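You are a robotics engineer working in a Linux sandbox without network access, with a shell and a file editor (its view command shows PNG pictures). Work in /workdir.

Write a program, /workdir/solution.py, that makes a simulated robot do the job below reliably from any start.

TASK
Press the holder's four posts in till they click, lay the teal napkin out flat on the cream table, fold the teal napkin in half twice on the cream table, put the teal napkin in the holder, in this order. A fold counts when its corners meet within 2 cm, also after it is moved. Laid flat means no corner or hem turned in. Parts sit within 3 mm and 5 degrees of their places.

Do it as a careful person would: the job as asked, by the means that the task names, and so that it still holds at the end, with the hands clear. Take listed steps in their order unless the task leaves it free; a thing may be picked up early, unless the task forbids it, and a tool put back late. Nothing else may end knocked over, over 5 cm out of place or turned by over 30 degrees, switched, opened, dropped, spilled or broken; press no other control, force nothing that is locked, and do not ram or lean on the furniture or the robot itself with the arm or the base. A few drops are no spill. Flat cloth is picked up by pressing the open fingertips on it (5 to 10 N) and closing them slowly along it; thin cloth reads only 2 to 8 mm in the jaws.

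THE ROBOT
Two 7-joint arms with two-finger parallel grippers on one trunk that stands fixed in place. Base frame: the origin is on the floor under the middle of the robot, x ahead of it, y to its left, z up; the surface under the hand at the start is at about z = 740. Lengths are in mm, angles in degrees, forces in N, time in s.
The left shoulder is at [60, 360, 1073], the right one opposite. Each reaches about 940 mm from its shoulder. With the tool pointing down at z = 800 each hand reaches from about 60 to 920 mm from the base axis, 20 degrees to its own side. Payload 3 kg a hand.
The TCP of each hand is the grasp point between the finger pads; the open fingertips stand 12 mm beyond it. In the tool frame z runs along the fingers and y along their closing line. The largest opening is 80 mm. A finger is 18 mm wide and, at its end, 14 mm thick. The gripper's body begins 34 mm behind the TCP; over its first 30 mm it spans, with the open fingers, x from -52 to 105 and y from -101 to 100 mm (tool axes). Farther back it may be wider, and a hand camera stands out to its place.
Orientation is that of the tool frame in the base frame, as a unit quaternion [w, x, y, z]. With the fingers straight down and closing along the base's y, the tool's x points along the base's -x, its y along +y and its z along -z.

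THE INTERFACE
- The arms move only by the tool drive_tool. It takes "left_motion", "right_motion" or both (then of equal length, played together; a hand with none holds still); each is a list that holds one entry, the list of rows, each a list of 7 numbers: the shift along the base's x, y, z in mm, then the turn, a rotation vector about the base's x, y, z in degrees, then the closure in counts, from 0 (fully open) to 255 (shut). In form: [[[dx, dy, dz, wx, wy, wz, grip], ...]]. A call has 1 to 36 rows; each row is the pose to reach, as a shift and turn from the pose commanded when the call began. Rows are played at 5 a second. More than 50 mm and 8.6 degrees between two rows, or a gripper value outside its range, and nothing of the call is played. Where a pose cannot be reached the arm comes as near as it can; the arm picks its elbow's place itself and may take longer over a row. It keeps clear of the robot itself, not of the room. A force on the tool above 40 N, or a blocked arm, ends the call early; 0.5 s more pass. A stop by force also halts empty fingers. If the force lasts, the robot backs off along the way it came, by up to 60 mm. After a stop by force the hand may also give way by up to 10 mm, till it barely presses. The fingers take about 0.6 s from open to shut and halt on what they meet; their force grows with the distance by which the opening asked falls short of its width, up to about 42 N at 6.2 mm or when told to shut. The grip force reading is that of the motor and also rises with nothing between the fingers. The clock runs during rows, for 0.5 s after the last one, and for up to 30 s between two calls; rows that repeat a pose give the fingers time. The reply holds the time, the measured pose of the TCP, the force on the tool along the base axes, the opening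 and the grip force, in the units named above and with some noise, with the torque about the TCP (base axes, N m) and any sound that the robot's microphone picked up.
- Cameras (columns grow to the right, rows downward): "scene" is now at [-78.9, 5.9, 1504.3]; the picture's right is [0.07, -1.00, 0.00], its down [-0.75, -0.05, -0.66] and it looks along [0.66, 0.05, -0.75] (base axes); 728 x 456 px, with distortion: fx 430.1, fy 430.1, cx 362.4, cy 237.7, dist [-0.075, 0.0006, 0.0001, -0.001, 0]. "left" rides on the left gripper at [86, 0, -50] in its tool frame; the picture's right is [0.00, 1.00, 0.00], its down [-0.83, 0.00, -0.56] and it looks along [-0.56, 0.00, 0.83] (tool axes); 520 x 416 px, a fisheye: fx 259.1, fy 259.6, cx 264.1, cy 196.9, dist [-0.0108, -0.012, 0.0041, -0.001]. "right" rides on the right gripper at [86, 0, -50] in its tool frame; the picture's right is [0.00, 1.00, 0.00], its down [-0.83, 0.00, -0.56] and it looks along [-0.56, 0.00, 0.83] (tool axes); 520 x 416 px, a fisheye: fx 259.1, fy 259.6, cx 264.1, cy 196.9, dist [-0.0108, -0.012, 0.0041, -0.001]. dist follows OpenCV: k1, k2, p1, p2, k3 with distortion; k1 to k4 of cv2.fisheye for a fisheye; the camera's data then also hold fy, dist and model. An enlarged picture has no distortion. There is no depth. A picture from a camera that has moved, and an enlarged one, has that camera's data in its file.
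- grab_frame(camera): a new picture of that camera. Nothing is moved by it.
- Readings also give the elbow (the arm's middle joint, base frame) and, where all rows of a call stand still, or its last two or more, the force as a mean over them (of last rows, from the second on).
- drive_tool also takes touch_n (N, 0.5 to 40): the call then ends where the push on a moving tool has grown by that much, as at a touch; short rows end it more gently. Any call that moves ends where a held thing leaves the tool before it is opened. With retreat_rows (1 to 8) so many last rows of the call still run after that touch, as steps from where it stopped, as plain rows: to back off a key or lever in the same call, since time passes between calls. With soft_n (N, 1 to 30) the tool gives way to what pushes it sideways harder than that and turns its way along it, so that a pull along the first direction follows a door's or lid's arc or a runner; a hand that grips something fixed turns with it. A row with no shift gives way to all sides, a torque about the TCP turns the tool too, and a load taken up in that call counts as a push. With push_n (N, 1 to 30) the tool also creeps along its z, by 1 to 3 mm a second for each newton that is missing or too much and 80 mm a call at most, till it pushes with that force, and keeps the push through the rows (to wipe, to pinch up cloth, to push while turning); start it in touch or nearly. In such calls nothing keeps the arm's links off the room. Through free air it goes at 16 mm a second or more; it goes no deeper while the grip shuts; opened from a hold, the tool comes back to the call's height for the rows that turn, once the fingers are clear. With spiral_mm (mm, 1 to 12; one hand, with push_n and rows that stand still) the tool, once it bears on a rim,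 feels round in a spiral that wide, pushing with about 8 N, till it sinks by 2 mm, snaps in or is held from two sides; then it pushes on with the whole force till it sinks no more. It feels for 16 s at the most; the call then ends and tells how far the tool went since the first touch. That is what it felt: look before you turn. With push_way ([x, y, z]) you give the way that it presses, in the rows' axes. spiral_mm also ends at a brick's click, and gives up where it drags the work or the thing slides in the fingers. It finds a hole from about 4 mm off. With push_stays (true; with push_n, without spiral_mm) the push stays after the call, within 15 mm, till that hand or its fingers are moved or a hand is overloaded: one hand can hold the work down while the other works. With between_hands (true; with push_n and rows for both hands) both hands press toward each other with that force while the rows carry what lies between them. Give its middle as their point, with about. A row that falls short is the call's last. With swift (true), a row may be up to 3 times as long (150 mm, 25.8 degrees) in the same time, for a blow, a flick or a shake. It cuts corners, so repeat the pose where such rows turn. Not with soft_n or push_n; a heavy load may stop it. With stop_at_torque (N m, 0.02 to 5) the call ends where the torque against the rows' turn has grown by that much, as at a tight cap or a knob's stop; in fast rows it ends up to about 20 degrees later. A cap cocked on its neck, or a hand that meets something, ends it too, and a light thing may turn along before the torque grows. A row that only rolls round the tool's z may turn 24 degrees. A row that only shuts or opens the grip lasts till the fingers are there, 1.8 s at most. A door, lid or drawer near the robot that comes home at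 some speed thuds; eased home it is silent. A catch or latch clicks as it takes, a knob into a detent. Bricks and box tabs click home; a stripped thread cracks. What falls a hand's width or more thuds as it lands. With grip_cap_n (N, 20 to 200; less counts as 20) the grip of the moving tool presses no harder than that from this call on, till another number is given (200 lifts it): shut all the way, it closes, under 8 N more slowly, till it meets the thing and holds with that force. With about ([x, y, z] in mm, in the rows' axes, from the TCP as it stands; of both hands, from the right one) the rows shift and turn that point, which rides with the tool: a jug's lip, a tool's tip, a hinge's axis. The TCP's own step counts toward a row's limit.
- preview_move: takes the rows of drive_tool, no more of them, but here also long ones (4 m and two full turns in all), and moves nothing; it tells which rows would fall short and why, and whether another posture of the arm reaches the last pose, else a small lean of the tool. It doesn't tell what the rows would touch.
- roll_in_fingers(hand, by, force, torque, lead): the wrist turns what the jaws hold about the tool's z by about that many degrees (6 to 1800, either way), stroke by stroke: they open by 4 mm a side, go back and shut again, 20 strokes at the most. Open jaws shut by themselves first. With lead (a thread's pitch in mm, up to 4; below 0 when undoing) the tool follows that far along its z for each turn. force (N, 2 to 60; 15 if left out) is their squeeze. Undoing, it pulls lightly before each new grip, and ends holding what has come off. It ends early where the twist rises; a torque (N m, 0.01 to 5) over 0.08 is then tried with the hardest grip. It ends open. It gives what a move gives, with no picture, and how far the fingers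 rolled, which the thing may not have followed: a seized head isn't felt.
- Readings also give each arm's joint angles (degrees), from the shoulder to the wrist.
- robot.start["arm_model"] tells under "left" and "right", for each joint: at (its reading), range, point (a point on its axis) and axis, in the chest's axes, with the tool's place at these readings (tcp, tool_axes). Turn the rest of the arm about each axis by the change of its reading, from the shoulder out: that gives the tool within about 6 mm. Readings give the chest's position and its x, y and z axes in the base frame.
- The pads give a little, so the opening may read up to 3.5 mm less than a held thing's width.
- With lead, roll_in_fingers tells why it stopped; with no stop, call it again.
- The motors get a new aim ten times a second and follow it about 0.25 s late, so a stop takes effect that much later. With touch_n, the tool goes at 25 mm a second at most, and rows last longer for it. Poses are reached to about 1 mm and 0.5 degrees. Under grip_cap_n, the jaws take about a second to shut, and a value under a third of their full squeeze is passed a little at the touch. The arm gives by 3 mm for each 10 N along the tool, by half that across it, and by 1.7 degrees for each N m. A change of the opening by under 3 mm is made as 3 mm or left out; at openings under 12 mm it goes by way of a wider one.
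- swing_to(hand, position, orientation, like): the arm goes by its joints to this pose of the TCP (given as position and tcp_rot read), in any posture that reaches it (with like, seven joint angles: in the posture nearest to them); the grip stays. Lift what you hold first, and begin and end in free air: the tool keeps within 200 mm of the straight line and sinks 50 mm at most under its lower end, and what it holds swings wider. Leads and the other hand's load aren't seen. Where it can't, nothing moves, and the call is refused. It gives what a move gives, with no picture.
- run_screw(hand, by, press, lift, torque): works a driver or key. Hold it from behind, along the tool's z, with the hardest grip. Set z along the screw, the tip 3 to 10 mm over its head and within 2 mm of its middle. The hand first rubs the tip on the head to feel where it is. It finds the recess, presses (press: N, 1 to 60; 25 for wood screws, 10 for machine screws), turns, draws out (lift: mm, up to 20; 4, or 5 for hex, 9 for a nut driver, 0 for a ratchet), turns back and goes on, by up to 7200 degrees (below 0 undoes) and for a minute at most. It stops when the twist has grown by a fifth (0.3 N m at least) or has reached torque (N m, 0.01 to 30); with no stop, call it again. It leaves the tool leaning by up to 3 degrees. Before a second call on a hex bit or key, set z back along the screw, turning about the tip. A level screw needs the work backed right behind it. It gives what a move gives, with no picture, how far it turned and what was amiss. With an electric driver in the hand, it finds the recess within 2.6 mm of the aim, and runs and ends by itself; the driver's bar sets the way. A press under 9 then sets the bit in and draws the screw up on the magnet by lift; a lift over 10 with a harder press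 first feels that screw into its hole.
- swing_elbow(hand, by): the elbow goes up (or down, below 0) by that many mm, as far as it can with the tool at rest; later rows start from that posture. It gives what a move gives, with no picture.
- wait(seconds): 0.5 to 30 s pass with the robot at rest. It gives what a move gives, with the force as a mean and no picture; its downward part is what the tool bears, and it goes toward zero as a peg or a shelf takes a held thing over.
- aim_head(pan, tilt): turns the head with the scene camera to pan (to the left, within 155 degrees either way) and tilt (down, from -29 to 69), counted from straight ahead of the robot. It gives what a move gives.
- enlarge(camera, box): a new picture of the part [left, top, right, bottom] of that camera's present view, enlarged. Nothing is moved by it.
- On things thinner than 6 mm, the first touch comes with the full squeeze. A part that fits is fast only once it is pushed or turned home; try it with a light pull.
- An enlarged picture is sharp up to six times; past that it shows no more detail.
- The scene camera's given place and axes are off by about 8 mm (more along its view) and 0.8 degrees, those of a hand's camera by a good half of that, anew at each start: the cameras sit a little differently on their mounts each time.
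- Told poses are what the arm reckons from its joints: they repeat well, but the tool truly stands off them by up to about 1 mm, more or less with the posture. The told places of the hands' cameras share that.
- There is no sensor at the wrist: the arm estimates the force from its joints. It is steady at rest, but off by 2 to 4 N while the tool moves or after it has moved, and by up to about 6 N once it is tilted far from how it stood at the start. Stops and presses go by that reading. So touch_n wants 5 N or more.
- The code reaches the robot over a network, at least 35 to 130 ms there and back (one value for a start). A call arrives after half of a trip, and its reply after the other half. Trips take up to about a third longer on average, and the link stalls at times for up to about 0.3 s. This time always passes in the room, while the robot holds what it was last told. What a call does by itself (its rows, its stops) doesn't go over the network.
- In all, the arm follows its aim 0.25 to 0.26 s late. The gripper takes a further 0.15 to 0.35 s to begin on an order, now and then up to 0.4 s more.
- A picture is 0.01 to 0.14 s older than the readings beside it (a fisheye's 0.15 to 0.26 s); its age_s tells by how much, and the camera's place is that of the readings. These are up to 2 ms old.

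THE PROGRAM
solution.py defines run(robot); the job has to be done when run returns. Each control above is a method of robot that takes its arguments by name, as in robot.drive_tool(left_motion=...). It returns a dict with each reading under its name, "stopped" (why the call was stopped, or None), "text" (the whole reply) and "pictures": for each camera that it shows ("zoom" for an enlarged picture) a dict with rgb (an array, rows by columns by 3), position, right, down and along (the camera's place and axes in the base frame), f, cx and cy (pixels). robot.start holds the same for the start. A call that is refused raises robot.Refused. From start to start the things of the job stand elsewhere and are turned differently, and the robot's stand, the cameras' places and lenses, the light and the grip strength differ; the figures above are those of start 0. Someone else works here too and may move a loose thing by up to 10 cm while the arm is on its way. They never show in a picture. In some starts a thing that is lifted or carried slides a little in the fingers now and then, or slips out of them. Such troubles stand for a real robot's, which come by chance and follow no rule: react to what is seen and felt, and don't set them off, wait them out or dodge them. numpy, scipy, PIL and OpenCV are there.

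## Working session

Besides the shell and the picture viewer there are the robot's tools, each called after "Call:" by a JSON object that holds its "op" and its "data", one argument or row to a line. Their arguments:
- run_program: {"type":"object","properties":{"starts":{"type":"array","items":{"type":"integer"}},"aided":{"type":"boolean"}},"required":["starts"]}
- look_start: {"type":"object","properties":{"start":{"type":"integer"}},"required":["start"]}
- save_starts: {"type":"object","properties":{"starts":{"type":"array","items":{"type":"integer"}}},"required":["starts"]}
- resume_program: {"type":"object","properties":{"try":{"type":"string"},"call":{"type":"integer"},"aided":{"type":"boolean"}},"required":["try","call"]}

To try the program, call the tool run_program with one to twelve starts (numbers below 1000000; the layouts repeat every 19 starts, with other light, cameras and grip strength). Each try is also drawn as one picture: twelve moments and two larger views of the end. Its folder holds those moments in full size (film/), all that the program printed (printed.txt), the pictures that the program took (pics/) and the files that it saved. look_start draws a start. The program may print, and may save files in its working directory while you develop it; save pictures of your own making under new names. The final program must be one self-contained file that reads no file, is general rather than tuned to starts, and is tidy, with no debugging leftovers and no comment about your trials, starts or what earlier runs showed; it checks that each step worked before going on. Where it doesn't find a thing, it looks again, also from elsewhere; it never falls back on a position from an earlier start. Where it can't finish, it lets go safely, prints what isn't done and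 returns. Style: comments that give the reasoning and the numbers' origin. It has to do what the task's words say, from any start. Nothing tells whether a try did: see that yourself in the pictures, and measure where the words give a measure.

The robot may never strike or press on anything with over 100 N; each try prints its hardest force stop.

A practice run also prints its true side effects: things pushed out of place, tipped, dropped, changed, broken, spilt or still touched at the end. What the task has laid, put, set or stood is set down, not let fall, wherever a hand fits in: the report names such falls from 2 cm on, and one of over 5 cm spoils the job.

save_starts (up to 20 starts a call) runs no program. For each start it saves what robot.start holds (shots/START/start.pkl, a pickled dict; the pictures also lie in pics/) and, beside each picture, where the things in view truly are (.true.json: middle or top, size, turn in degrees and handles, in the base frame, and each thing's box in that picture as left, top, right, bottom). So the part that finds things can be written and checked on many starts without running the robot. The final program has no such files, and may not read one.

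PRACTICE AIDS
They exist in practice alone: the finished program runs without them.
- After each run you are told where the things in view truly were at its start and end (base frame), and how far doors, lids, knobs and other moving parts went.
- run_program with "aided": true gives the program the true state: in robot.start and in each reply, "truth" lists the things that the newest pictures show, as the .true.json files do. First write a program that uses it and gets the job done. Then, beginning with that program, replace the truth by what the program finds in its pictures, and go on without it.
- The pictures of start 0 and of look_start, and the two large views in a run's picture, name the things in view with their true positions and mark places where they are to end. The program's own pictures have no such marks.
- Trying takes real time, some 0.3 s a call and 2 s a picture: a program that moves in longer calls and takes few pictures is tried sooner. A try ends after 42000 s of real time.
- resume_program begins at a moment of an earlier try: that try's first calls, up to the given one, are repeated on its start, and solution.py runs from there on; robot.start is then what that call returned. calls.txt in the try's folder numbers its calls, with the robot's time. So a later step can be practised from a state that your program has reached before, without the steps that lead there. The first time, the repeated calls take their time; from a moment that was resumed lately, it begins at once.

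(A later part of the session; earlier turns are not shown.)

View /workdir/runs/129_start60/film.png

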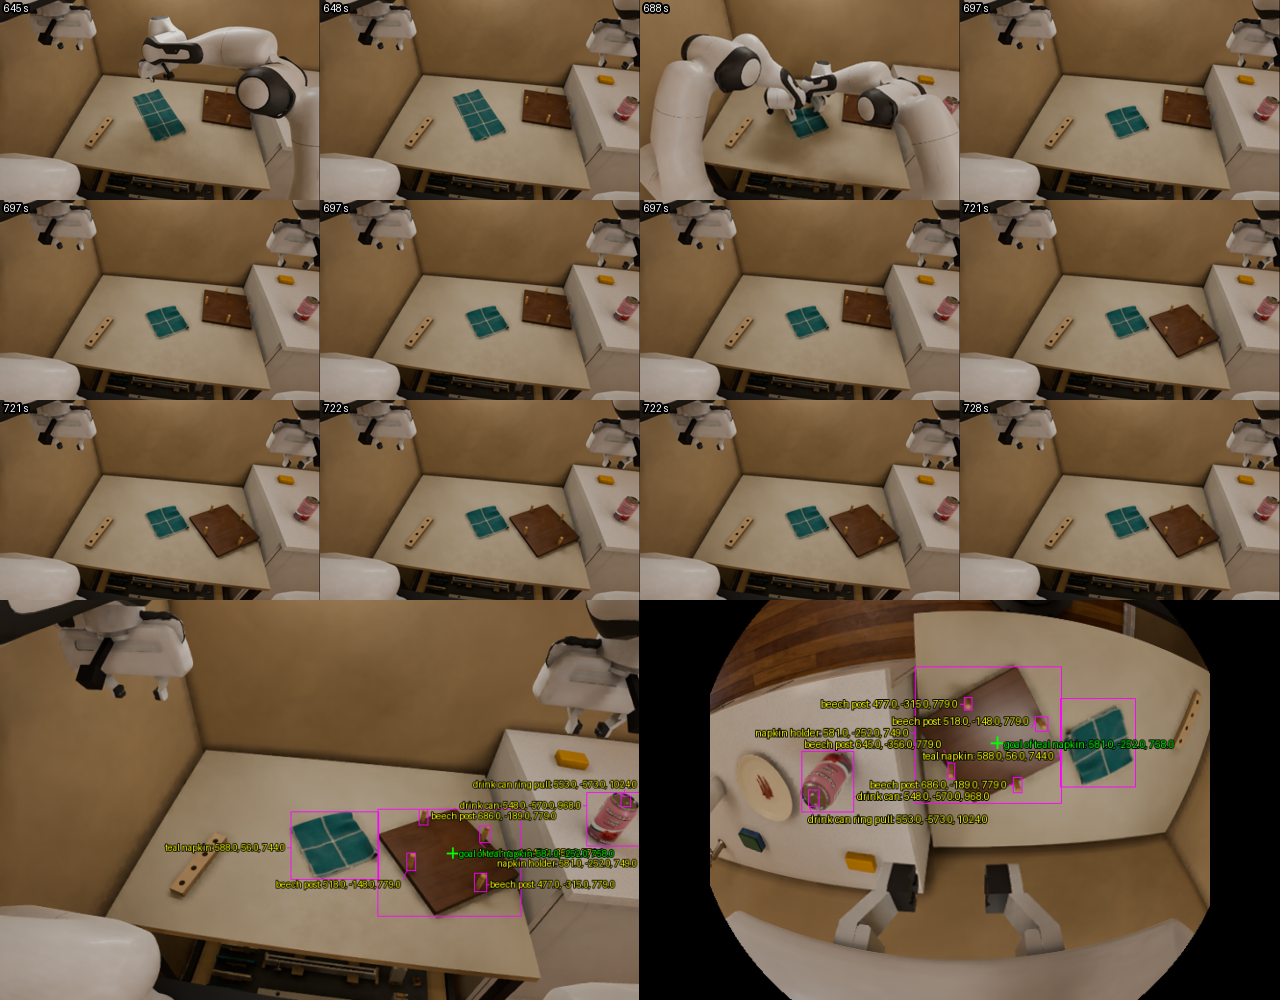

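```bash
cd /workdir; python3 - <<'E'
p='src/g_napkin.py'; s=open(p).read()
s=s.replace("""        hands, ahead = self.hands, outline.side(0)[0]

        def lay(hold):
            return [hold.poses(self.spot - back * ahead, TOUCH_Z + z, angle_of(ahead), lean) for back, z, lean in DOUBLED_LAY]

        def lift(hold):
            return hold.lift_way(self.spot - 100 * ahead, TOUCH_Z + DOUBLED_LAY[0][1], angle_of(ahead))

        if self.take_across(outline, ahead, NAPKIN / 2,""","""        hands, end = self.hands, np.array([WORK_X, min(150.0, self.room.lane + 90)])    # the holder needs the room on its right

        def lay(hold):
            return [hold.poses(end - [back, 0], TOUCH_Z + z, 0, lean) for back, z, lean in DOUBLED_LAY]

        def lift(hold):
            return hold.lift_way(end - [130, 0], TOUCH_Z + DOUBLED_LAY[0][1])

        if self.take_across(outline, outline.side(0)[0], NAPKIN / 2,""")
s=s.replace('''        """Where the napkin is folded: at 655 mm both wrists are well bent, if the far wall leaves room."""
        x = min(655.0, self.room.table[0] + 35)
        return np.array([x, max(x - 575, self.room.table[1] + 32)])     # the holder needs the room on its right''','''        """Where the first fold is made, clear of the far wall and the parked holder."""
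        x = min(WORK_X, self.room.table[0] + 35)
        return np.array([x, max(x - 575, self.room.table[1] + 32)])''')
s=s.replace("NEAREST_X = 310.0 ","WORK_X = 655.0          # so far out both wrists are still well bent\nNEAREST_X = 310.0 ")
a=s.index("    def fetch_holder"); b=s.index("    def load")
s=s[:a]+'''    def fetch_holder(self, outline):
        """Slides the holder to 30 mm right of the folded napkin, where both hands reach all of it."""
        room = self.room
        room.slide_holder(np.array([WORK_X - 70, outline.points[:, 1].min() - 30 - HOLDER_SIDE / 2,
                                    90 * round(room.holder[2] / 90)]), 15.0, 8.0)

'''+s[b:]
s=s.replace("""outline.side(SLANT + 90)
        angle = SLANT + 90 + wrap(holder[2] - SLANT, 90)""","""outline.side(0)
        angle = wrap(holder[2], 90)""")
s=s.replace("gaps(self.rig, fold.__name__, heading(SLANT + 90))","gaps(self.rig, fold.__name__, heading(30 * (fold == self.fold_first)))")
open(p,'w').write(s)
E
cat > /tmp/t8.py <<'E'
import sys; sys.path.insert(0,'/tmp')
from off import *
import json
np=m.np
S=json.load(open('/tmp/states.json'))
class O:
    def __init__(s,box,l,w): s.box=np.array(box,float); s.length=l; s.width=w; s.points=m.placed(m.rectangle(l,w),s.box)
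    side=m.Outline.side
for k,run in S.items():
  r=room_for(run); n=m.Napkin(r); H=n.hands; res=[]
  def sight(o,pin,poses): res.append([(round(p.yaw),round(p.tilt)) for p in poses.values()]); return None
  n.sight=sight; m.log=lambda *a: None
  for ang in (24,36): n.fold_second(O([*n.spot,ang],372,184))
  y=min(150,r.lane+90)
  for ang,ha in ((-6,7),(6,-7)):
    r.holder=np.array([585+10,y-93-30-135-10,ha]); n.load(O([655-80,y,ang],192,184))
  print(k,round(n.near),round(r.lane),round(m.placed(m.rectangle(*m.BLOCK_SIZE),r.block)[:,1].min()),len(res),res)
E
python3 /tmp/t8.py
```

```text
0 375 148 420 4 [[(-66, 9), (114, 9)], [(-54, 9), (126, 9)], [(-96, 9), (84, 9)], [(-84, 9), (96, 9)]]
1 327 99 358 4 [[(-66, 9), (114, 9)], [(-54, 9), (126, 9)], [(-96, 9), (84, 9)], [(-84, 9), (96, 9)]]
2 223 136 406 4 [[(-66, 9), (114, 9)], [(-54, 6), (126, 9)], [(-96, 9), (84, 9)], [(-84, 9), (96, 9)]]
3 275 125 350 4 [[(-66, 9), (114, 9)], [(-54, 9), (126, 9)], [(-96, 9), (84, 9)], [(-84, 9), (96, 9)]]
5 275 74 299 4 [[(-66, 9), (114, 9)], [(-54, 9), (126, 9)], [(-96, 9), (84, 9)], [(-84, 9), (96, 9)]]
7 223 193 465 4 [[(-66, 6), (114, 9)], [(-54, 9), (126, 9)], [(-96, 9), (84, 9)], [(-84, 9), (96, 9)]]
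8 327 80 329 4 [[(-66, 9), (114, 9)], [(-54, 9), (126, 9)], [(-96, 9), (84, 9)], [(-84, 9), (96, 9)]]
13 427 73 298 4 [[(-66, 9), (114, 9)], [(-54, 9), (126, 9)], [(-96, 9), (84, 9)], [(-84, 9), (96, 9)]]
15 223 83 310 4 [[(-66, 9), (114, 9)], [(-54, 6), (126, 9)], [(-96, 9), (84, 9)], [(-84, 9), (96, 9)]]
16 223 100 326 4 [[(-66, 9), (114, 9)], [(-54, 6), (126, 9)], [(-96, 9), (84, 9)], [(-84, 9), (96, 9)]]
17 427 79 304 4 [[(-66, 9), (114, 9)], [(-54, 9), (126, 9)], [(-96, 9), (84, 9)], [(-84, 9), (96, 9)]]
11 427 78 317 4 [[(-66, 9), (114, 9)], [(-54, 9), (126, 9)], [(-96, 9), (84, 9)], [(-84, 9), (96, 9)]]
18 427 97 350 4 [[(-66, 9), (114, 9)], [(-54, 9), (126, 9)], [(-96, 9), (84, 9)], [(-84, 9), (96, 9)]]
```

```bash
cd /workdir; /tmp/mk.sh 121_start60 z48.py <<'E'
def run(robot):
    global LAYERS_JAWS, LAYERS_SHUT
    import os
    room=Room(robot); restore(room); n=Napkin(room); o=n.see('strip')
    LAYERS_JAWS=46.0; LAYERS_SHUT=[0,1.3,1.6][os.urandom(1)[0]%3]; log('VARIANT',LAYERS_JAWS,LAYERS_SHUT,time.time())
    n.fold_second(o); o=n.see('sq'); gp(n,'F2',heading(0)); log('misfit',n.square_misfit(o))
    n.fetch_holder(o); o=n.see('fetched'); dump_state(room)
    n.load(o); o=n.see('loaded',HOLDER_Z+6); gp(n,'L',heading(0)); log(n.is_loaded(o), own_places(o.points,room.holder).min(0), own_places(o.points,room.holder).max(0),time.time())
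E
```

```text
2765 lines
```

Call:
{"op": "resume_program", "data": {
  "try": "121_start60",
  "call": 391,
  "aided": true
}}

```text
start 60: the program ran to its end; ended at 744 s after 66 calls; force stops 0; side effects: none; picture: runs/130_start60/film.png
truly, at the start (base frame, mm): napkin holder middle [489.0, -147.0, 749.0], turned 110.0 degrees; beech post middle [389.0, 413.0, 778.0], turned -105.0 degrees; beech post middle [437.0, 400.0, 778.0], turned -105.0 degrees; beech post middle [486.0, 388.0, 778.0], turned -105.0 degrees; beech post middle [534.0, 375.0, 778.0], turned -105.0 degrees; teal napkin middle [570.0, 210.0, 763.0], its own corners [[502.0, 184.0, 741.0], [620.0, 111.0, 742.0], [523.0, 213.0, 777.0], [482.0, 322.0, 741.0]], 18% lying open; cream table top [620.0, 70.0, 740.0], turned -90.0 degrees; holder top [489.0, -147.0, 758.0], turned 110.0 degrees; drilled block middle [462.0, 394.0, 749.0], turned -105.0 degrees
truly, at the end (base frame, mm): napkin holder middle [580.0, -106.0, 749.0], turned 94.0 degrees; beech post middle [588.0, -228.0, 779.0], turned -161.0 degrees; beech post middle [572.0, 16.0, 779.0], turned -152.0 degrees; beech post middle [458.0, -114.0, 779.0], turned -165.0 degrees; beech post middle [702.0, -98.0, 779.0], turned -146.0 degrees; teal napkin middle [583.0, 154.0, 744.0], its own corners [[499.0, 249.0, 743.0], [510.0, 247.0, 741.0], [495.0, 242.0, 741.0], [488.0, 241.0, 743.0]], 25% lying open; cream table top [620.0, 70.0, 740.0], turned -90.0 degrees; holder top [580.0, -106.0, 758.0], turned 94.0 degrees; drink can ring pull middle [553.0, -573.0, 1024.0], turned to -0.0 degrees (shut 0.0, open 100.0); drink can middle [548.0, -570.0, 968.0], turned -120.0 degrees
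truly, parts that move: drink can ring pull turns from 0 (shut) to 100 (open) degrees: -0 at the start, -0 to -0 on the way, -0 at the end
```

Call:
{"op": "resume_program", "data": {
  "try": "121_start60",
  "call": 391,
  "aided": true
}}

```text
start 60: the program ran to its end; ended at 740 s after 59 calls; force stops 0; side effects: none; picture: runs/131_start60/film.png
truly, at the start (base frame, mm): napkin holder middle [489.0, -147.0, 749.0], turned 110.0 degrees; beech post middle [389.0, 413.0, 778.0], turned -105.0 degrees; beech post middle [437.0, 400.0, 778.0], turned -105.0 degrees; beech post middle [486.0, 388.0, 778.0], turned -105.0 degrees; beech post middle [534.0, 375.0, 778.0], turned -105.0 degrees; teal napkin middle [570.0, 210.0, 763.0], its own corners [[502.0, 184.0, 741.0], [620.0, 111.0, 742.0], [523.0, 213.0, 777.0], [482.0, 322.0, 741.0]], 18% lying open; cream table top [620.0, 70.0, 740.0], turned -90.0 degrees; holder top [489.0, -147.0, 758.0], turned 110.0 degrees; drilled block middle [462.0, 394.0, 749.0], turned -105.0 degrees
truly, at the end (base frame, mm): napkin holder middle [580.0, -114.0, 749.0], turned 93.0 degrees; beech post middle [587.0, -236.0, 779.0], turned -162.0 degrees; beech post middle [574.0, 8.0, 779.0], turned -152.0 degrees; beech post middle [459.0, -120.0, 779.0], turned -166.0 degrees; beech post middle [702.0, -108.0, 779.0], turned -147.0 degrees; teal napkin middle [580.0, 150.0, 744.0], its own corners [[488.0, 235.0, 743.0], [507.0, 242.0, 741.0], [491.0, 236.0, 741.0], [483.0, 235.0, 742.0]], 26% lying open; cream table top [620.0, 70.0, 740.0], turned -90.0 degrees; holder top [580.0, -114.0, 758.0], turned 93.0 degrees; drink can ring pull middle [553.0, -573.0, 1024.0], turned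 to -0.0 degrees (shut 0.0, open 100.0); drink can middle [548.0, -570.0, 968.0], turned -120.0 degrees
truly, parts that move: drink can ring pull turns from 0 (shut) to 100 (open) degrees: -0 at the start, -0 to -0 on the way, -0 at the end
```

```bash
cd /workdir; cat runs/13[01]*/log.txt | cut -c1-250
```

```text
SEE strip #0 [651. 121.  31.] 373 184 fill 0.925 cell [0.0, 0.88, 0.95] area 63 C 4 | open 0.51 top 756 hems 369 5 376 4 diag 372 373 z [741 742 741 741] t 648
VARIANT 46.0 0 1799010629.5548863
  shift left [0.  1.5] 0.95
  shift right [0.  1.5] 0.95
  ends left -6.5 3.0 372 -4.75
  ends right -8.0 3.0 372 -5.5
  middle [[-182, -3], [187, -1], [190, -5], [-186, -3]]
  pinch <[608.2 183.2 753.3] yaw -59 lean [ 4.7 -7.7]> <[684.6  56.5 753.3] yaw 121 lean [-4.7  7.7]> off [1.9 0.2 0. ] [ 0.8 -0.   0.2] F [10.9 11.5] w [2.2, 1.9] t 671.1
  @held 148 [2.2, 1.9] [[-151, 26, -27], [165, 23, -27], [168, 20, -28], [-161, 19, -27]]
  left behind 0.23
  @hang 148 [2.2, 1.9] [[-17, 15, -166], [-3, 15, -174], [-3, 16, -183], [-21, 11, -181]]
  @down 148 [2.2, 1.9] [[-155, 26, -26], [-144, 24, -28], [-158, 19, -28], [-166, 19, -26]]
SEE sq #9 [590. 148.  -1.] 196 180 fill 0.934 cell [0.0, 0.0, 0.91] area 33 C 3 | open 0.25 top 770 hems 11 16 7 14 diag 8 23 z [743 741 741 743] t 695
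  ##F2 max 23 [[0, 0, 3], [11, -2, 1], [-4, -7, 1], [-11, -8, 3]] t 695.0
misfit 8.564361572265625
   holder [ 737.9 -283.2   -4.7] 0.74 [11 63 67 65]
  slide: holder [ 737.9 -283.2   -4.7] goal [ 585. -107.    0.] [([740.0, -284.0, 749.0], 0, 85.0)] t 695.0
   post [ 748.6 -161.9] score [0.68, 0.71]
  grip right <[ 748.6 -161.9  792. ] yaw 14 lean [0. 0.]> w 13.8 t 708.6
    slid <[ 747.9 -162.7  792. ] yaw 14 lean [0. 0.]> <[585.  14. 792.] yaw 18 lean [0. 0.]> [ 2.3 -4.   0.5] [0.25, 0.23, 0.28]
   holder [ 616.1 -104.5   15.1] 0.75 [61 64 21 67]
  slide: holder [ 616.1 -104.5   15.1] goal [ 585. -107.    0.] [([618.0, -105.0, 749.0], 0, 105.0)] t 721.0
   post [ 647.5 -222.6] score [0.69, 0.72]
  grip right <[ 647.5 -222.6  792. ] yaw 21 lean [0. 0.]> w 13.8 t 733.8
    slid <[ 647.8 -221.3  792. ] yaw 21 lean [0. 0.]> <[ 585. -228.  792.] yaw 6 lean [0. 0.]> [ 4.  -0.9  1.6] [0.08, 0.46, 0.16]
   holder [ 578.2 -105.6    3.8] 0.74 [62 64 67 67]
  slide: holder [ 578.2 -105.6    3.8] goal [ 585. -107.    0.] [([580.0, -106.0, 749.0], 0, 94.0)] t 742.4
SEE fetched #10 [590. 148.  -1.] 196 180 fill 0.934 cell [0.0, 0.0, 0.91] area 33 C 3 | open 0.25 top 770 hems 11 16 7 14 diag 8 23 z [743 741 741 743] t 742
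  no middle None
SEE loaded #11 [571. 144.  -2.] 192 175 fill 0.931 cell [0.0, 0.0, 0.85] area 31 C 3 | open 0.25 top 770 hems 11 16 7 14 diag 8 23 z [743 741 741 743] t 742
  ##L max 23 [[0, 0, 3], [11, -2, 1], [-4, -7, 1], [-11, -8, 3]] t 742.4
False [-89.6 159.3] [109.5 343.1] 1799010793.321014
SEE strip #0 [651. 121.  31.] 373 184 fill 0.926 cell [0.0, 0.88, 0.95] area 63 C 4 | open 0.51 top 756 hems 369 5 376 4 diag 372 373 z [741 742 741 741] t 648
VARIANT 46.0 1.6 1799010833.3959382
  shift left [0. 3.] 0.95
  shift right [0.  1.5] 0.95
  ends left -6.5 2.5 372 -4.5
  ends right -8.0 3.0 372 -5.5
  middle [[-182, -3], [187, -1], [190, -6], [-186, -4]]
  pinch <[608.1 183.8 753.3] yaw -59 lean [ 4.7 -7.7]> <[684.4  56.9 753.3] yaw 121 lean [-4.7  7.7]> off [ 1.9  0.3 -0. ] [ 0.7  0.3 -0.2] F [11.5 12.7] w [2.6, 2.2] t 669.3
  @held 148 [2.6, 2.2] [[-159, 18, -28], [166, 19, -27], [168, 16, -28], [-164, 15, -28]]
  left behind 0.08
  @hang 148 [2.6, 2.2] [[-20, 14, -165], [-3, 12, -175], [-11, 16, -185], [-24, 12, -180]]
  @down 148 [2.6, 2.2] [[-168, 12, -25], [-148, 19, -27], [-165, 13, -27], [-172, 12, -26]]
SEE sq #9 [587. 141.   2.] 194 178 fill 0.938 cell [0.0, 0.0, 0.92] area 32 C 4 | open 0.26 top 765 hems 20 17 8 5 diag 4 25 z [743 741 741 742] t 694
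  ##F2 max 25 [[0, 0, 3], [19, 7, 1], [3, 1, 1], [-5, 0, 2]] t 694.4
misfit 3.55926513671875
   holder [ 737.9 -283.2   -4.8] 0.74 [13 63 67 64]
  slide: holder [ 737.9 -283.2   -4.8] goal [ 585.  -114.5    0. ] [([740.0, -284.0, 749.0], 0, 85.0)] t 694.4
   post [ 749.2 -161.9] score [0.68, 0.7]
  grip right <[ 749.2 -161.9  792. ] yaw 14 lean [0. 0.]> w 13.8 t 705.4
    slid <[ 747.9 -162.6  792. ] yaw 14 lean [0. 0.]> <[585.    6.5 792. ] yaw 18 lean [0. 0.]> [ 3.1 -3.1 -0.4] [0.32, 0.37, 0.07]
   holder [ 615.3 -111.5   14.7] 0.75 [61 64 19 67]
  slide: holder [ 615.3 -111.5   14.7] goal [ 585.  -114.5    0. ] [([617.0, -112.0, 749.0], 0, 104.0)] t 717.8
   post [ 646.5 -229.8] score [0.68, 0.72]
  grip right <[ 646.5 -229.8  792. ] yaw 20 lean [0. 0.]> w 13.8 t 728.0
    slid <[ 646.  -228.5  792. ] yaw 20 lean [0. 0.]> <[ 585.  -235.5  792. ] yaw 5 lean [0. 0.]> [ 0.3 -2.8 -1.1] [0.23, 0.44, 0.13]
   holder [ 578.9 -113.7    3. ] 0.74 [62 64 67 67]
  slide: holder [ 578.9 -113.7    3. ] goal [ 585.  -114.5    0. ] [([580.0, -114.0, 749.0], 0, 93.0)] t 738.1
SEE fetched #10 [587. 141.   2.] 194 178 fill 0.939 cell [0.0, 0.0, 0.92] area 32 C 4 | open 0.26 top 765 hems 20 17 8 5 diag 4 25 z [743 741 741 742] t 738
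  no middle None
SEE loaded #11 [568. 138.   2.] 189 172 fill 0.935 cell [0.0, 0.0, 0.87] area 30 C 4 | open 0.26 top 765 hems 20 17 8 5 diag 4 25 z [743 741 741 742] t 738
  ##L max 25 [[0, 0, 3], [19, 7, 1], [3, 1, 1], [-5, 0, 2]] t 738.1
False [-93.  165.3] [ 97. 339.] 1799010995.9535463
```

```bash
cd /workdir; python3 - <<'E'
import pickle,cv2,numpy as np,glob
rows=[]
for r in ('130','131'):
  S=pickle.load(open(f'/workdir/runs/{r}_start60/seen.pkl','rb'))
  ims=[cv2.imdecode(S[i]['picture']['rgb'],1)[...,::-1] for i in (5,7,9)]
  ims=[cv2.resize(i,(520,416)) for i in ims]
  rows.append(np.hstack(ims))
im=np.vstack(rows); im=(255*(im/255.)**0.7).astype(np.uint8)
cv2.imwrite('/workdir/v/a.png',im)
E
cat > /tmp/t9.py <<'E'
import sys; sys.path.insert(0,'/tmp')
from off import *
np=m.np
r=room_for('131_start60'); n=m.Napkin(r); H=n.hands
box=np.array([587.,141.]); out=m.heading(2); line=m.left_of(out)
behind=m.NAPKIN/2-m.CREASE_FLAP+m.LAYERS_JAWS/2; length=194
rim=box+89*line+(behind-length/2)*out
pin=m.crease_pinches(rim,out,sweep=-m.LAYERS_JAWS/2*out,step=4*m.LAYER,push=5.0)
for h,p in pin.items(): print(h,p.place,H.stances(h,p)[:2])
holder=r.holder; angle=m.wrap(holder[2],90)
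import itertools
for opt in itertools.product(*(H.stances(h,p)[:2] for h,p in pin.items())):
    poses={h:p for h,(_,p) in zip(pin,opt)}
    hold=m.Hold(poses)
    way=[hold.poses(hold.middle - 90 * out, m.HOLDER_Z + m.TIP + m.LOADING[0][1], hold.angle)]+[hold.poses(holder[:2] + s * m.heading(angle), m.HOLDER_Z + m.TIP + z, angle, lean) for s, z, lean in m.LOADING]
    print([ (round(p.yaw),round(p.tilt)) for p in poses.values()],H.apart(poses),[None if not w else H.passable([w]) for w in way])
E
python3 /tmp/t9.py
```

```text
left [671. 213.] [(np.float64(7.447112912282563), <[671.  213.  753.3] yaw -88 lean [ 0.3 -9. ]>), (np.float64(10.795482434384276), <[671.  213.  752.9] yaw -88 lean [ 0.2 -6. ]>)]
right [676.2  65.1] []
```

View /workdir/v/a.png

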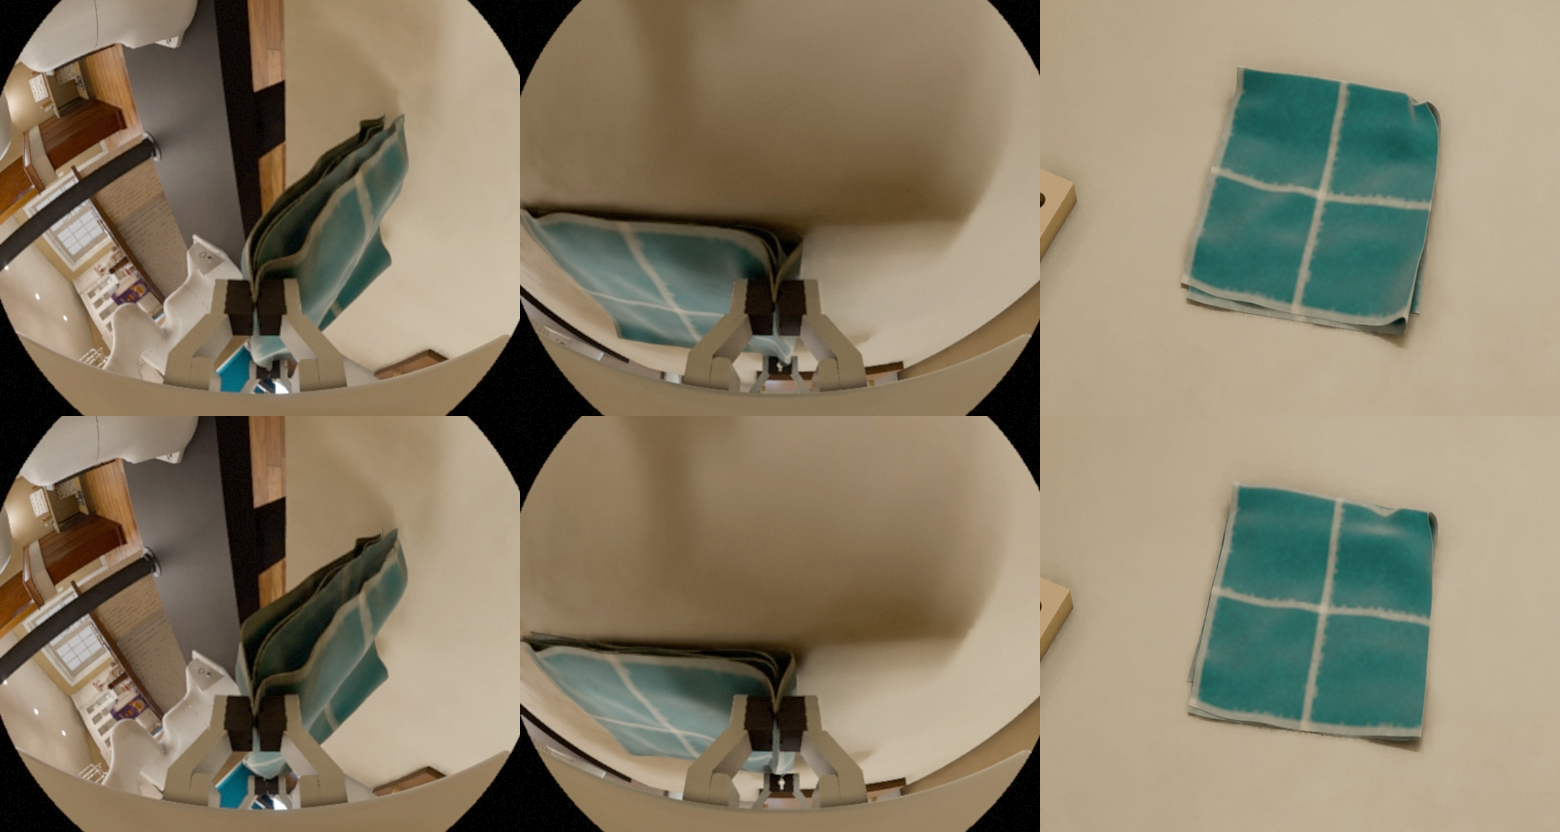

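```bash
cd /workdir; python3 - <<'E'
p='src/g_napkin.py'; s=open(p).read()
s=s.replace("(140, 110, -25), (55, 36, 0), (22, 16, 0), (0, 16, 0))","(145, 110, -32), (66, 42, -30), (26, 20, -22), (0, 16, 0))")
s=s.replace("outline.points[:, 1].min() - 30 - HOLDER_SIDE / 2","outline.points[:, 1].max() - NAPKIN / 2 - 55 - HOLDER_SIDE / 2").replace("to 30 mm right of the folded napkin, where both hands reach all of it","to where both hands reach all of it, with room for the right one between it and the napkin")
s=s.replace("min(150.0, self.room.lane + 90)","min(160.0, self.room.lane + 90)")
open(p,'w').write(s)
p='src/f_cloth.py'; s=open(p).read()
s=s.replace("LAYERS_SHUT = 1.9 ","LAYERS_SHUT = 1.6 ").replace("LAYERS_JAWS = 49.0","LAYERS_JAWS = 47.0")
open(p,'w').write(s)
E
cat > /tmp/t8.py <<'E'
import sys; sys.path.insert(0,'/tmp')
from off import *
import json
np=m.np
S=json.load(open('/tmp/states.json'))
class O:
    def __init__(s,box,l,w): s.box=np.array(box,float); s.length=l; s.width=w; s.points=m.placed(m.rectangle(l,w),s.box)
    side=m.Outline.side
rng=np.random.default_rng(0)
for k,run in S.items():
  r=room_for(run); n=m.Napkin(r); H=n.hands; res=[]
  def sight(o,pin,poses): res.append([(round(m.wrist_bend(h,p)),round(p.tilt)) for h,p in poses.items()][1]); return None
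  n.sight=sight; m.log=lambda *a: None
  for ang in (24,36): n.fold_second(O([*n.spot,ang],372,184))
  y=min(160,r.lane+90)
  for i in range(6):
    o=O([655-67+rng.uniform(-8,8),y-5+rng.uniform(-8,8),rng.uniform(-5,5)],194,180)
    r.holder=np.array([585+rng.uniform(-12,12),o.points[:,1].max()-186-55-135+rng.choice([-14,14]),rng.uniform(-8,8)]); c=len(res); n.load(o)
    if c==len(res): res.append(('FAIL',o.box,r.holder))
  print(k,round(n.near),round(r.lane),res)
E
python3 /tmp/t8.py
```

```text
0 375 148 [(57, 9), (64, 9), (50, 9), (54, 9), (50, 9), (52, 9), (54, 9), (55, 9)]
1 327 99 [(56, 9), (62, 9), (53, 9), (52, 9), (52, 9), (56, 9), (54, 9), (52, 9)]
2 223 136 [(50, 9), (55, 9), (52, 9), (54, 9), (55, 9), (55, 9), (55, 9), (53, 9)]
3 275 125 [(57, 9), (64, 9), (52, 9), (56, 9), (54, 9), (56, 9), (54, 9), (51, 9)]
5 275 74 [(56, 9), (62, 9), (53, 9), (54, 9), (54, 9), (52, 9), (55, 9), (53, 9)]
7 223 193 [(53, 9), (59, 9), (54, 9), (52, 9), (57, 9), (54, 9), (55, 9), (53, 9)]
8 327 80 [(56, 9), (62, 9), (53, 9), (56, 9), (53, 9), (53, 9), (51, 9), (54, 9)]
13 427 73 [(56, 9), (62, 9), (55, 9), (57, 9), (56, 9), (52, 9), (53, 9), (53, 9)]
15 223 83 [(47, 9), (52, 9), (53, 9), (52, 9), (54, 9), (54, 9), (53, 9), (52, 9)]
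16 223 100 [(47, 9), (52, 9), (57, 9), (56, 9), (52, 9), (54, 9), (54, 9), (53, 9)]
17 427 79 [(56, 9), (62, 9), (54, 9), (52, 9), (55, 9), (56, 9), (51, 9), (54, 9)]
11 427 78 [(56, 9), (62, 9), (49, 9), (51, 9), (51, 9), (54, 9), (54, 9), (57, 9)]
18 427 97 [(56, 9), (62, 9), (53, 9), (50, 9), (54, 9), (56, 9), (53, 9), (54, 9)]
```

```bash
cd /workdir; /tmp/mk.sh 121_start60 z48.py <<'E'
def run(robot):
    room=Room(robot); restore(room); n=Napkin(room); o=n.see('strip')
    n.fold_second(o); o=n.see('sq'); gp(n,'F2',heading(0)); log('misfit',n.square_misfit(o))
    n.fetch_holder(o); o=n.see('fetched'); dump_state(room)
    n.load(o); o=n.see('loaded',HOLDER_Z+6); gp(n,'L',heading(0)); log(n.is_loaded(o), own_places(o.points,room.holder).min(0), own_places(o.points,room.holder).max(0),time.time())
E
cat > /tmp/v3.py <<'E'
# usage: v3.py cols run:idx-or-tags ...   raw pictures
import pickle,cv2,numpy as np,sys
cols=int(sys.argv[1]); out=[]; W=1560//cols; Hh=W*4//5
for a in sys.argv[2:]:
  r,idx=a.split(':'); S=pickle.load(open(f'/workdir/runs/{r}/seen.pkl','rb'))
  for i in ([int(i) for i in idx.split(',')] if idx[0].isdigit() else [i for i,d in enumerate(S) if d['tag'] in idx.split(',') or d['tag']+d['camera'][0] in idx.split(',')]):
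    im=cv2.resize(cv2.imdecode(S[i]['picture']['rgb'],1)[...,::-1],(W,Hh),interpolation=cv2.INTER_AREA); im=(255*(im/255.)**0.7).astype(np.uint8)
    cv2.putText(im,f"{r} {i} {S[i]['tag']} {S[i]['camera'][0]}",(3,14),0,.5,(0,0,255),1); out.append(im)
while len(out)%cols: out.append(out[0]*0)
cv2.imwrite('/workdir/v/a.png',np.vstack([np.hstack(out[k:k+cols]) for k in range(0,len(out),cols)]))
E
```

```text
2762 lines
```

Call:
{"op": "resume_program", "data": {
  "try": "121_start60",
  "call": 391,
  "aided": true
}}

```text
start 60: the program ran to its end; ended at 783 s after 88 calls; force stops 0; side effects: none; picture: runs/132_start60/film.png
truly, at the start (base frame, mm): napkin holder middle [489.0, -147.0, 749.0], turned 110.0 degrees; beech post middle [389.0, 413.0, 778.0], turned -105.0 degrees; beech post middle [437.0, 400.0, 778.0], turned -105.0 degrees; beech post middle [486.0, 388.0, 778.0], turned -105.0 degrees; beech post middle [534.0, 375.0, 778.0], turned -105.0 degrees; teal napkin middle [570.0, 210.0, 763.0], its own corners [[502.0, 184.0, 741.0], [620.0, 111.0, 742.0], [523.0, 213.0, 777.0], [482.0, 322.0, 741.0]], 18% lying open; cream table top [620.0, 70.0, 740.0], turned -90.0 degrees; holder top [489.0, -147.0, 758.0], turned 110.0 degrees; drilled block middle [462.0, 394.0, 749.0], turned -105.0 degrees
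truly, at the end (base frame, mm): napkin holder middle [586.0, -129.0, 749.0], turned 87.0 degrees; beech post middle [579.0, -251.0, 779.0], turned -168.0 degrees; beech post middle [593.0, -7.0, 779.0], turned -159.0 degrees; beech post middle [464.0, -122.0, 779.0], turned -172.0 degrees; beech post middle [708.0, -136.0, 779.0], turned -153.0 degrees; teal napkin middle [577.0, -160.0, 767.0], its own corners [[506.0, -33.0, 759.0], [524.0, -36.0, 759.0], [567.0, -196.0, 759.0], [496.0, -187.0, 759.0]], 30% lying open; cream table top [620.0, 70.0, 740.0], turned -90.0 degrees; holder top [586.0, -129.0, 758.0], turned 87.0 degrees; drink can ring pull middle [553.0, -573.0, 1024.0], turned to -0.0 degrees (shut 0.0, open 100.0); drink can middle [548.0, -570.0, 968.0], turned -120.0 degrees
truly, parts that move: drink can ring pull turns from 0 (shut) to 100 (open) degrees: -0 at the start, -0 to -0 on the way, -0 at the end
```

```bash
cd /workdir; grep -v "slide\|holder \[\|post \[\|grip right\|slid \|shift\|ends" runs/132*/log.txt | cut -c1-250; python3 /tmp/v3.py 4 132_start60:downl,hangl,heldl,sq,loaded
```

```text
SEE strip #0 [651. 121.  31.] 373 184 fill 0.926 cell [0.0, 0.88, 0.95] area 63 C 4 | open 0.51 top 756 hems 369 5 376 4 diag 372 373 z [741 742 741 741] t 648
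  middle [[-183, -4], [186, -2], [190, -6], [-186, -4]]
  pinch <[608.3 184.5 753.3] yaw -59 lean [ 4.7 -7.7]> <[683.9  57.2 753.3] yaw 121 lean [-4.7  7.7]> off [ 1.9  0.  -0.2] [ 0.8 -0.  -0.1] F [12.1 13.6] w [2.6, 2.2] t 670.8
  @held 148 [2.6, 2.2] [[-156, 16, -29], [167, 19, -28], [169, 15, -29], [-163, 12, -29]]
  left behind 0.0
  @hang 149 [2.2, 2.2] [[-22, 10, -173], [-18, 7, -182], [69, -177, -211], [11, -142, -211]]
  @down 148 [2.2, 2.2] [[-168, 9, -26], [-160, 1, -26], [-89, -173, -26], [-165, -161, -26]]
SEE sq #9 [573. 122. -89.] 234 205 fill 0.776 cell [0.0, 0.0, 0.65] area 37 C 3 | open 0.3 top 778 hems 12 188 77 171 diag 199 162 z [742 741 741 741] t 695
  ##F2 max 199 [[0, 0, 2], [8, -9, 1], [79, -183, 1], [3, -171, 1]] t 695.4
misfit 83.02774047851562
SEE fetched #10 [574. 126. -89.] 226 203 fill 0.798 cell [0.0, 0.0, 0.65] area 37 C 3 | open 0.3 top 778 hems 12 188 77 171 diag 199 162 z [742 741 741 741] t 740
  middle [[-180, -1], [-173, -10], [-105, -185], [-180, -172]]
  pinch <[667.7 227.9 753.3] yaw -89 lean [ 0.2 -9. ]> <[662.7  79.8 753.3] yaw 91 lean [-0.2  9. ]> off [1.6 0.3 0.2] [ 1.3  0.2 -0.1] F [5.2 4.7] w [1.9, 2.9] t 758.1
  @held 149 [1.9, 2.9] [[-165, 4, -30], [-157, -3, -31], [-71, -169, -31], [-142, -163, -31]]
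  left behind 0.0
  @hang 149 [1.9, 2.9] [[-7, 14, -179], [-7, 0, -183], [39, -136, -241], [-24, -139, -238]]
  fling 1.1 [ 504.7 -123.6] [4, 2]
  @down 152 [1.9, 2.9] [[-164, 15, -28], [-146, 13, -28], [-93, -144, -28], [-165, -139, -28]]
SEE loaded #19 [ 588. -154.   86.] 220 205 fill 0.808 cell [0.0, 0.0, 0.77] area 37 C 3 | open 0.3 top 792 hems 18 166 72 154 diag 174 154 z [759 759 759 759] t 782
  ##L max 174 [[0, 0, 19], [18, -3, 19], [61, -163, 19], [-10, -154, 19]] t 782.0
False [ -97.6 -135.2] [107.8  85.1] 1799011347.7518883
```

View /workdir/v/a.png

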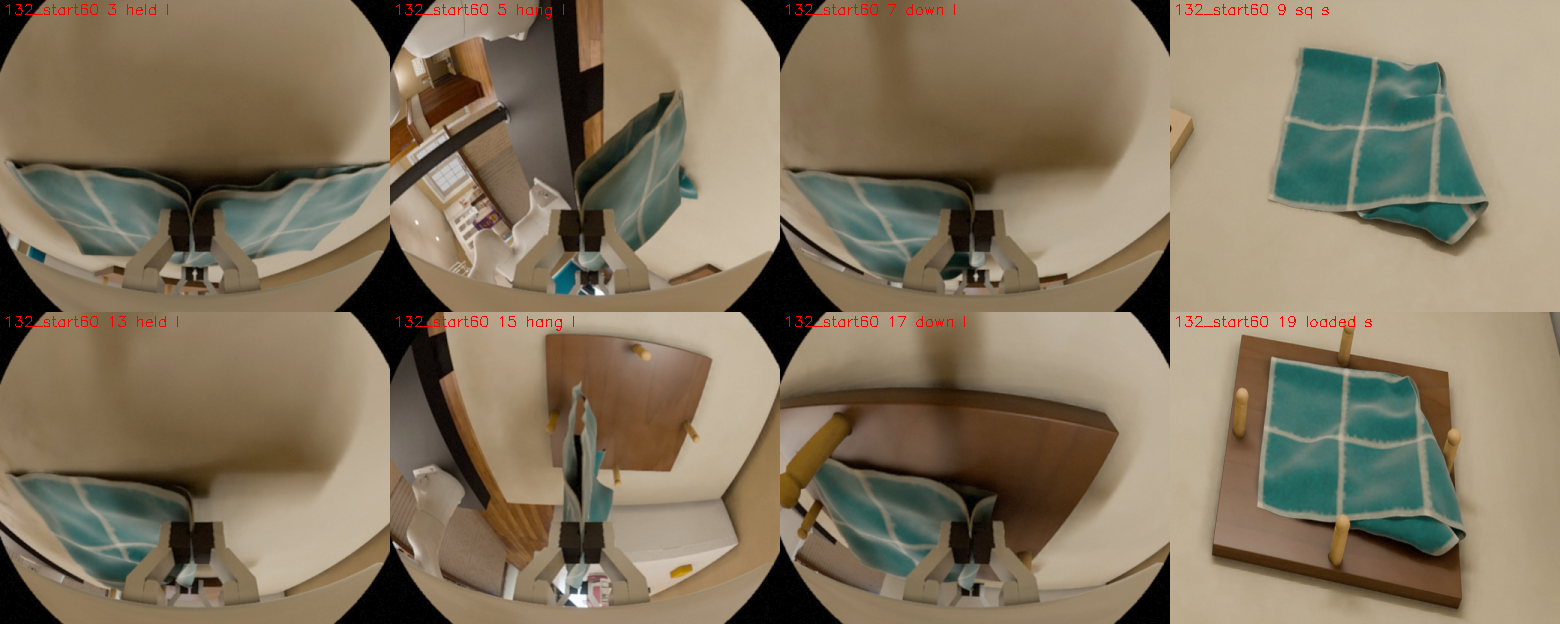

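```bash
cd /workdir; for r in 122 123 124 125 126 127; do echo == $r; grep "@\|##\|^T \|pinch\|stop" runs/${r}_*/log.txt | sed 's/<.*> off/off/' | cut -c1-260 | head -12; done
```

```text
== 122
  pinch off [ 1.8  0.  -0.2] [ 0.7  0.3 -0.4] F [24.9 24.2] w [2.2, 1.9] t 673.4
  @held 147 [2.2, 1.9] [[-160, 16, -20], [166, 21, -20], [170, 18, -20], [-165, 14, -20]]
  @hang 147 [2.2, 1.9] [[-14, 21, -167], [-4, 20, -176], [-3, 19, -183], [-17, 17, -179]]
  @down 147 [2.2, 1.9] [[-160, 22, -24], [-151, 18, -27], [-164, 15, -27], [-167, 18, -24]]
  @after 147 [62.7, 62.1] [[-158, 20, -202], [-149, 17, -205], [-162, 13, -204], [-165, 16, -203]]
  pinch off [1.3 0.5 0. ] F [26.4] w [2.2] t 725.5
  @held 0 [2.2] [[-151, 96, -14], [-144, 92, -17], [-156, 89, -16], [-158, 93, -15]]
  @hang 0 [2.2] [[-36, 40, -151], [62, -8, -171], [11, 66, -251], [-44, 14, -251]]
  @down 0 [2.2] [[-149, 38, 0], [-88, -10, -26], [-121, 66, -27], [-179, 12, -26]]
  @after 0 [64.3] [[-153, 38, -163], [-91, -8, -183], [-122, 66, -185], [-180, 13, -185]]
== 123
  pinch off [1.8 0.  0. ] [ 0.7  0.  -0.4] F [25.1 25.1] w [2.2, 1.9] t 673.2
  @held 148 [2.2, 1.9] [[-144, 31, -21], [165, 19, -20], [168, 16, -21], [-162, 15, -18]]
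  @hang 148 [2.2, 1.9] [[-17, 15, -164], [-2, 12, -174], [-3, 16, -184], [-23, 10, -180]]
  @down 146 [2.2, 1.9] [[-143, 35, -18], [-146, 21, -18], [-161, 19, -18], [-165, 17, -15]]
  @pressed 147 [2.2, 1.9] [[-143, 36, -18], [-145, 23, -18], [-161, 21, -18], [-165, 18, -14]]
  @open 149 [45.8, 46.4] [[-162, 33, -48], [-164, 23, -49], [-180, 20, -49], [-185, 16, -45]]
  @pinned 148 [45.4, 45.8] [[-159, 34, -13], [-161, 23, -14], [-178, 21, -14], [-182, 18, -10]]
  @held 149 [3.5, 1.9] [[-142, 31, -30], [-142, 21, -31], [-159, 19, -31], [-163, 14, -27]]
  @hang 149 [3.5, 1.9] [[-21, 32, -147], [-6, 16, -166], [-6, 14, -177], [-18, 12, -173]]
  @down 148 [3.2, 1.9] [[-145, 30, -21], [-154, 18, -21], [-170, 15, -21], [-169, 10, -16]]
  @open 149 [46.4, 45.4] [[-169, 29, -60], [-176, 17, -60], [-192, 13, -60], [-191, 9, -55]]
  @pinned 148 [46.1, 45.1] [[-164, 31, -14], [-171, 19, -14], [-188, 15, -14], [-187, 11, -9]]
== 124
      stop: stopped in row 9 (right hand): the held thing left the tool; the commanded pose is now the measured one {'left': <[611.8 183.9 756.2] yaw -58 lean [ 5.1 -7.7]>, 'right': <[690.1  59.  754.3] yaw 121 lean [-4.2  7.5]>}
T k8 push 14 jaws 50 rows 10 off 0.0 [3.2, 1.9] shut [[25, 2], [-15, -1], [-16, -1], [23, -1]] up [[26, 3], [-15, -2], [-16, -1], [24, -1]]
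T k5 push 25 jaws 48 rows 10 off 0.0 [1.9, 3.2] shut [[24, 1], [-19, 6], [-18, 4], [19, -3]] up [[35, 10], [-20, 6], [-18, 4], [9, -2]]
T k11 push 18 jaws 50 rows 20 off 0.0 [3.2, 1.9] shut [[1, -1], [-17, 0], [-15, 5], [1, 0]] up [[1, -1], [-11, -6], [-9, 2], [1, 0]]
== 125
      stop: stopped in row 9 (right hand): the held thing left the tool; the commanded pose is now the measured one {'left': <[611.  183.7 756.2] yaw -58 lean [ 5.3 -7.9]>, 'right': <[688.8  59.  754.6] yaw 121 lean [-4.5  7.5]>}
T k8 push 10 jaws 50 rows 10 off 0.0 [5.1, 2.2] shut [[35, 11], [-15, -5], [-16, -3], [24, -2]] [np.float64(2.4), np.float64(-0.5)] eased [[35, 8], [-15, -5], [-16, -3], [24, -4]] up [[38, 9], [-17, -3], [-19, -2], [27, -4]]
T k5 push 14 jaws 48 rows 10 off 0.0 [3.2, 3.5] shut [[21, -2], [-10, 0], [-11, -1], [21, -1]] [np.float64(14.2), np.float64(13.5)] eased [[21, -2], [-10, 0], [-11, -1], [21, -1]] up [[24, 2], [-10, 0], [-11, -1], [21, 1]]
T k11 push 12 jaws 48 rows 10 off 4 [3.2, 2.6] shut [[2, 0], [-19, -1], [-20, 3], [2, -1]] [np.float64(11.5), np.float64(13.2)] eased [[2, 0], [-20, 0], [-21, 3], [2, -1]] up [[2, 0], [-23, 0], [-25, 2], [2, -1]]
== 126
  pinch off [1.9 0.2 0.1] [ 0.8  0.3 -0. ] F [13.2 11.9] w [2.2, 1.9] t 671.1
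  @held 147 [2.2, 1.9] [[-140, 34, -34], [164, 22, -33], [168, 19, -34], [-163, 18, -31]]
  @hang 147 [2.2, 1.9] [[-17, 34, -145], [-1, 19, -176], [1, 18, -184], [-19, 12, -181]]
  @down 148 [2.2, 1.9] [[-142, 35, -26], [-148, 20, -26], [-162, 16, -26], [-170, 14, -23]]
== 127
T k8 push 12 jaws 49 rows 10 off 0.0 [2.2, 1.9] shut [[28, 2], [-18, 2], [-19, 2], [25, -1]] [np.float64(1.9), np.float64(1.3)] up [[27, 2], [-19, 1], [-20, 3], [24, -1]]
T k12 push 12 jaws 49 rows 10 off 0.0 [2.2, 1.9] shut [[25, 3], [-25, -1], [-25, 3], [22, 1]] [np.float64(0.8), np.float64(5.2)] up [[25, 4], [-22, 6], [-22, 12], [22, 1]]
```

```bash
cd /workdir; python3 - <<'E'
p='src/g_napkin.py'; s=open(p).read()
s=s.replace("LOADING = ((-70, 245, 0), (-80, 176, 0), (25, 112, 0), (65, 45, 0), (80, 20, -8))","LOADING = ((-70, 245, 0), (-86, 176, 0), (15, 112, -15), (50, 45, -30), (72, 20, -22), (82, 16, -10))")
open(p,'w').write(s)
p='src/f_cloth.py'; s=open(p).read()
import re
s=re.sub(r"LAYERS_SHUT = 1.6 .*\n","",s)
s=s.replace("""        if push > PINCH_PUSH:
            if self.rig.set_jaws(poses, LAYERS_SHUT, rows=7, rest=1)["stopped"]:
                self.rig.set_jaws(poses, LAYERS_SHUT)
        else:
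            self.work_jaws(0.0, {h: pinch.sweep for h, pinch in pinches.items()}, push)
""","""        self.work_jaws(0.0, {h: pinch.sweep for h, pinch in pinches.items()}, push)
""")
open(p,'w').write(s)
E
/tmp/mk.sh 121_start60 z48.py <<'E'
def run(robot):
    room=Room(robot); restore(room); n=Napkin(room); o=n.see('strip')
    n.fold_second(o); o=n.see('sq'); gp(n,'F2',heading(0)); log('misfit',n.square_misfit(o))
    n.fetch_holder(o); o=n.see('fetched'); dump_state(room)
    n.load(o); o=n.see('loaded',HOLDER_Z+6); gp(n,'L',heading(0)); log(n.is_loaded(o), own_places(o.points,room.holder).min(0), own_places(o.points,room.holder).max(0),time.time())
E
cat > /tmp/r.sh <<'E'
#!/bin/bash
cd /workdir; r=$(ls -d runs/* | tail -1); r=${r#runs/}; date; echo $r; grep -v "slide\|holder \[\|post \[\|grip right\|slid \|shift\|ends" runs/$r/log.txt | sed 's/<.*> off/off/; s/| open/|/' | cut -c1-220; [ -n "$1" ] && python3 /tmp/v3.py ${2:-4} $r:$1
E
chmod +x /tmp/r.sh
```

```text
2757 lines
```

Call:
{"op": "resume_program", "data": {
  "try": "121_start60",
  "call": 391,
  "aided": true
}}

```text
start 60: the program ran to its end; ended at 802 s after 92 calls; force stops 0; side effects: none; picture: runs/133_start60/film.png
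truly, at the start (base frame, mm): napkin holder middle [489.0, -147.0, 749.0], turned 110.0 degrees; beech post middle [389.0, 413.0, 778.0], turned -105.0 degrees; beech post middle [437.0, 400.0, 778.0], turned -105.0 degrees; beech post middle [486.0, 388.0, 778.0], turned -105.0 degrees; beech post middle [534.0, 375.0, 778.0], turned -105.0 degrees; teal napkin middle [570.0, 210.0, 763.0], its own corners [[502.0, 184.0, 741.0], [620.0, 111.0, 742.0], [523.0, 213.0, 777.0], [482.0, 322.0, 741.0]], 18% lying open; cream table top [620.0, 70.0, 740.0], turned -90.0 degrees; holder top [489.0, -147.0, 758.0], turned 110.0 degrees; drilled block middle [462.0, 394.0, 749.0], turned -105.0 degrees
truly, at the end (base frame, mm): napkin holder middle [586.0, -129.0, 749.0], turned 88.0 degrees; beech post middle [581.0, -251.0, 779.0], turned -167.0 degrees; beech post middle [591.0, -7.0, 779.0], turned -158.0 degrees; beech post middle [464.0, -124.0, 779.0], turned -171.0 degrees; beech post middle [708.0, -134.0, 779.0], turned -152.0 degrees; teal napkin middle [604.0, -123.0, 762.0], its own corners [[517.0, -31.0, 760.0], [532.0, -31.0, 759.0], [520.0, -30.0, 759.0], [515.0, -34.0, 759.0]], 25% lying open; cream table top [620.0, 70.0, 740.0], turned -90.0 degrees; holder top [586.0, -129.0, 758.0], turned 88.0 degrees; drink can ring pull middle [553.0, -573.0, 1024.0], turned to -0.0 degrees (shut 0.0, open 100.0); drink can middle [548.0, -570.0, 968.0], turned -120.0 degrees
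truly, parts that move: drink can ring pull turns from 0 (shut) to 100 (open) degrees: -0 at the start, -0 to -0 on the way, -0 at the end
```

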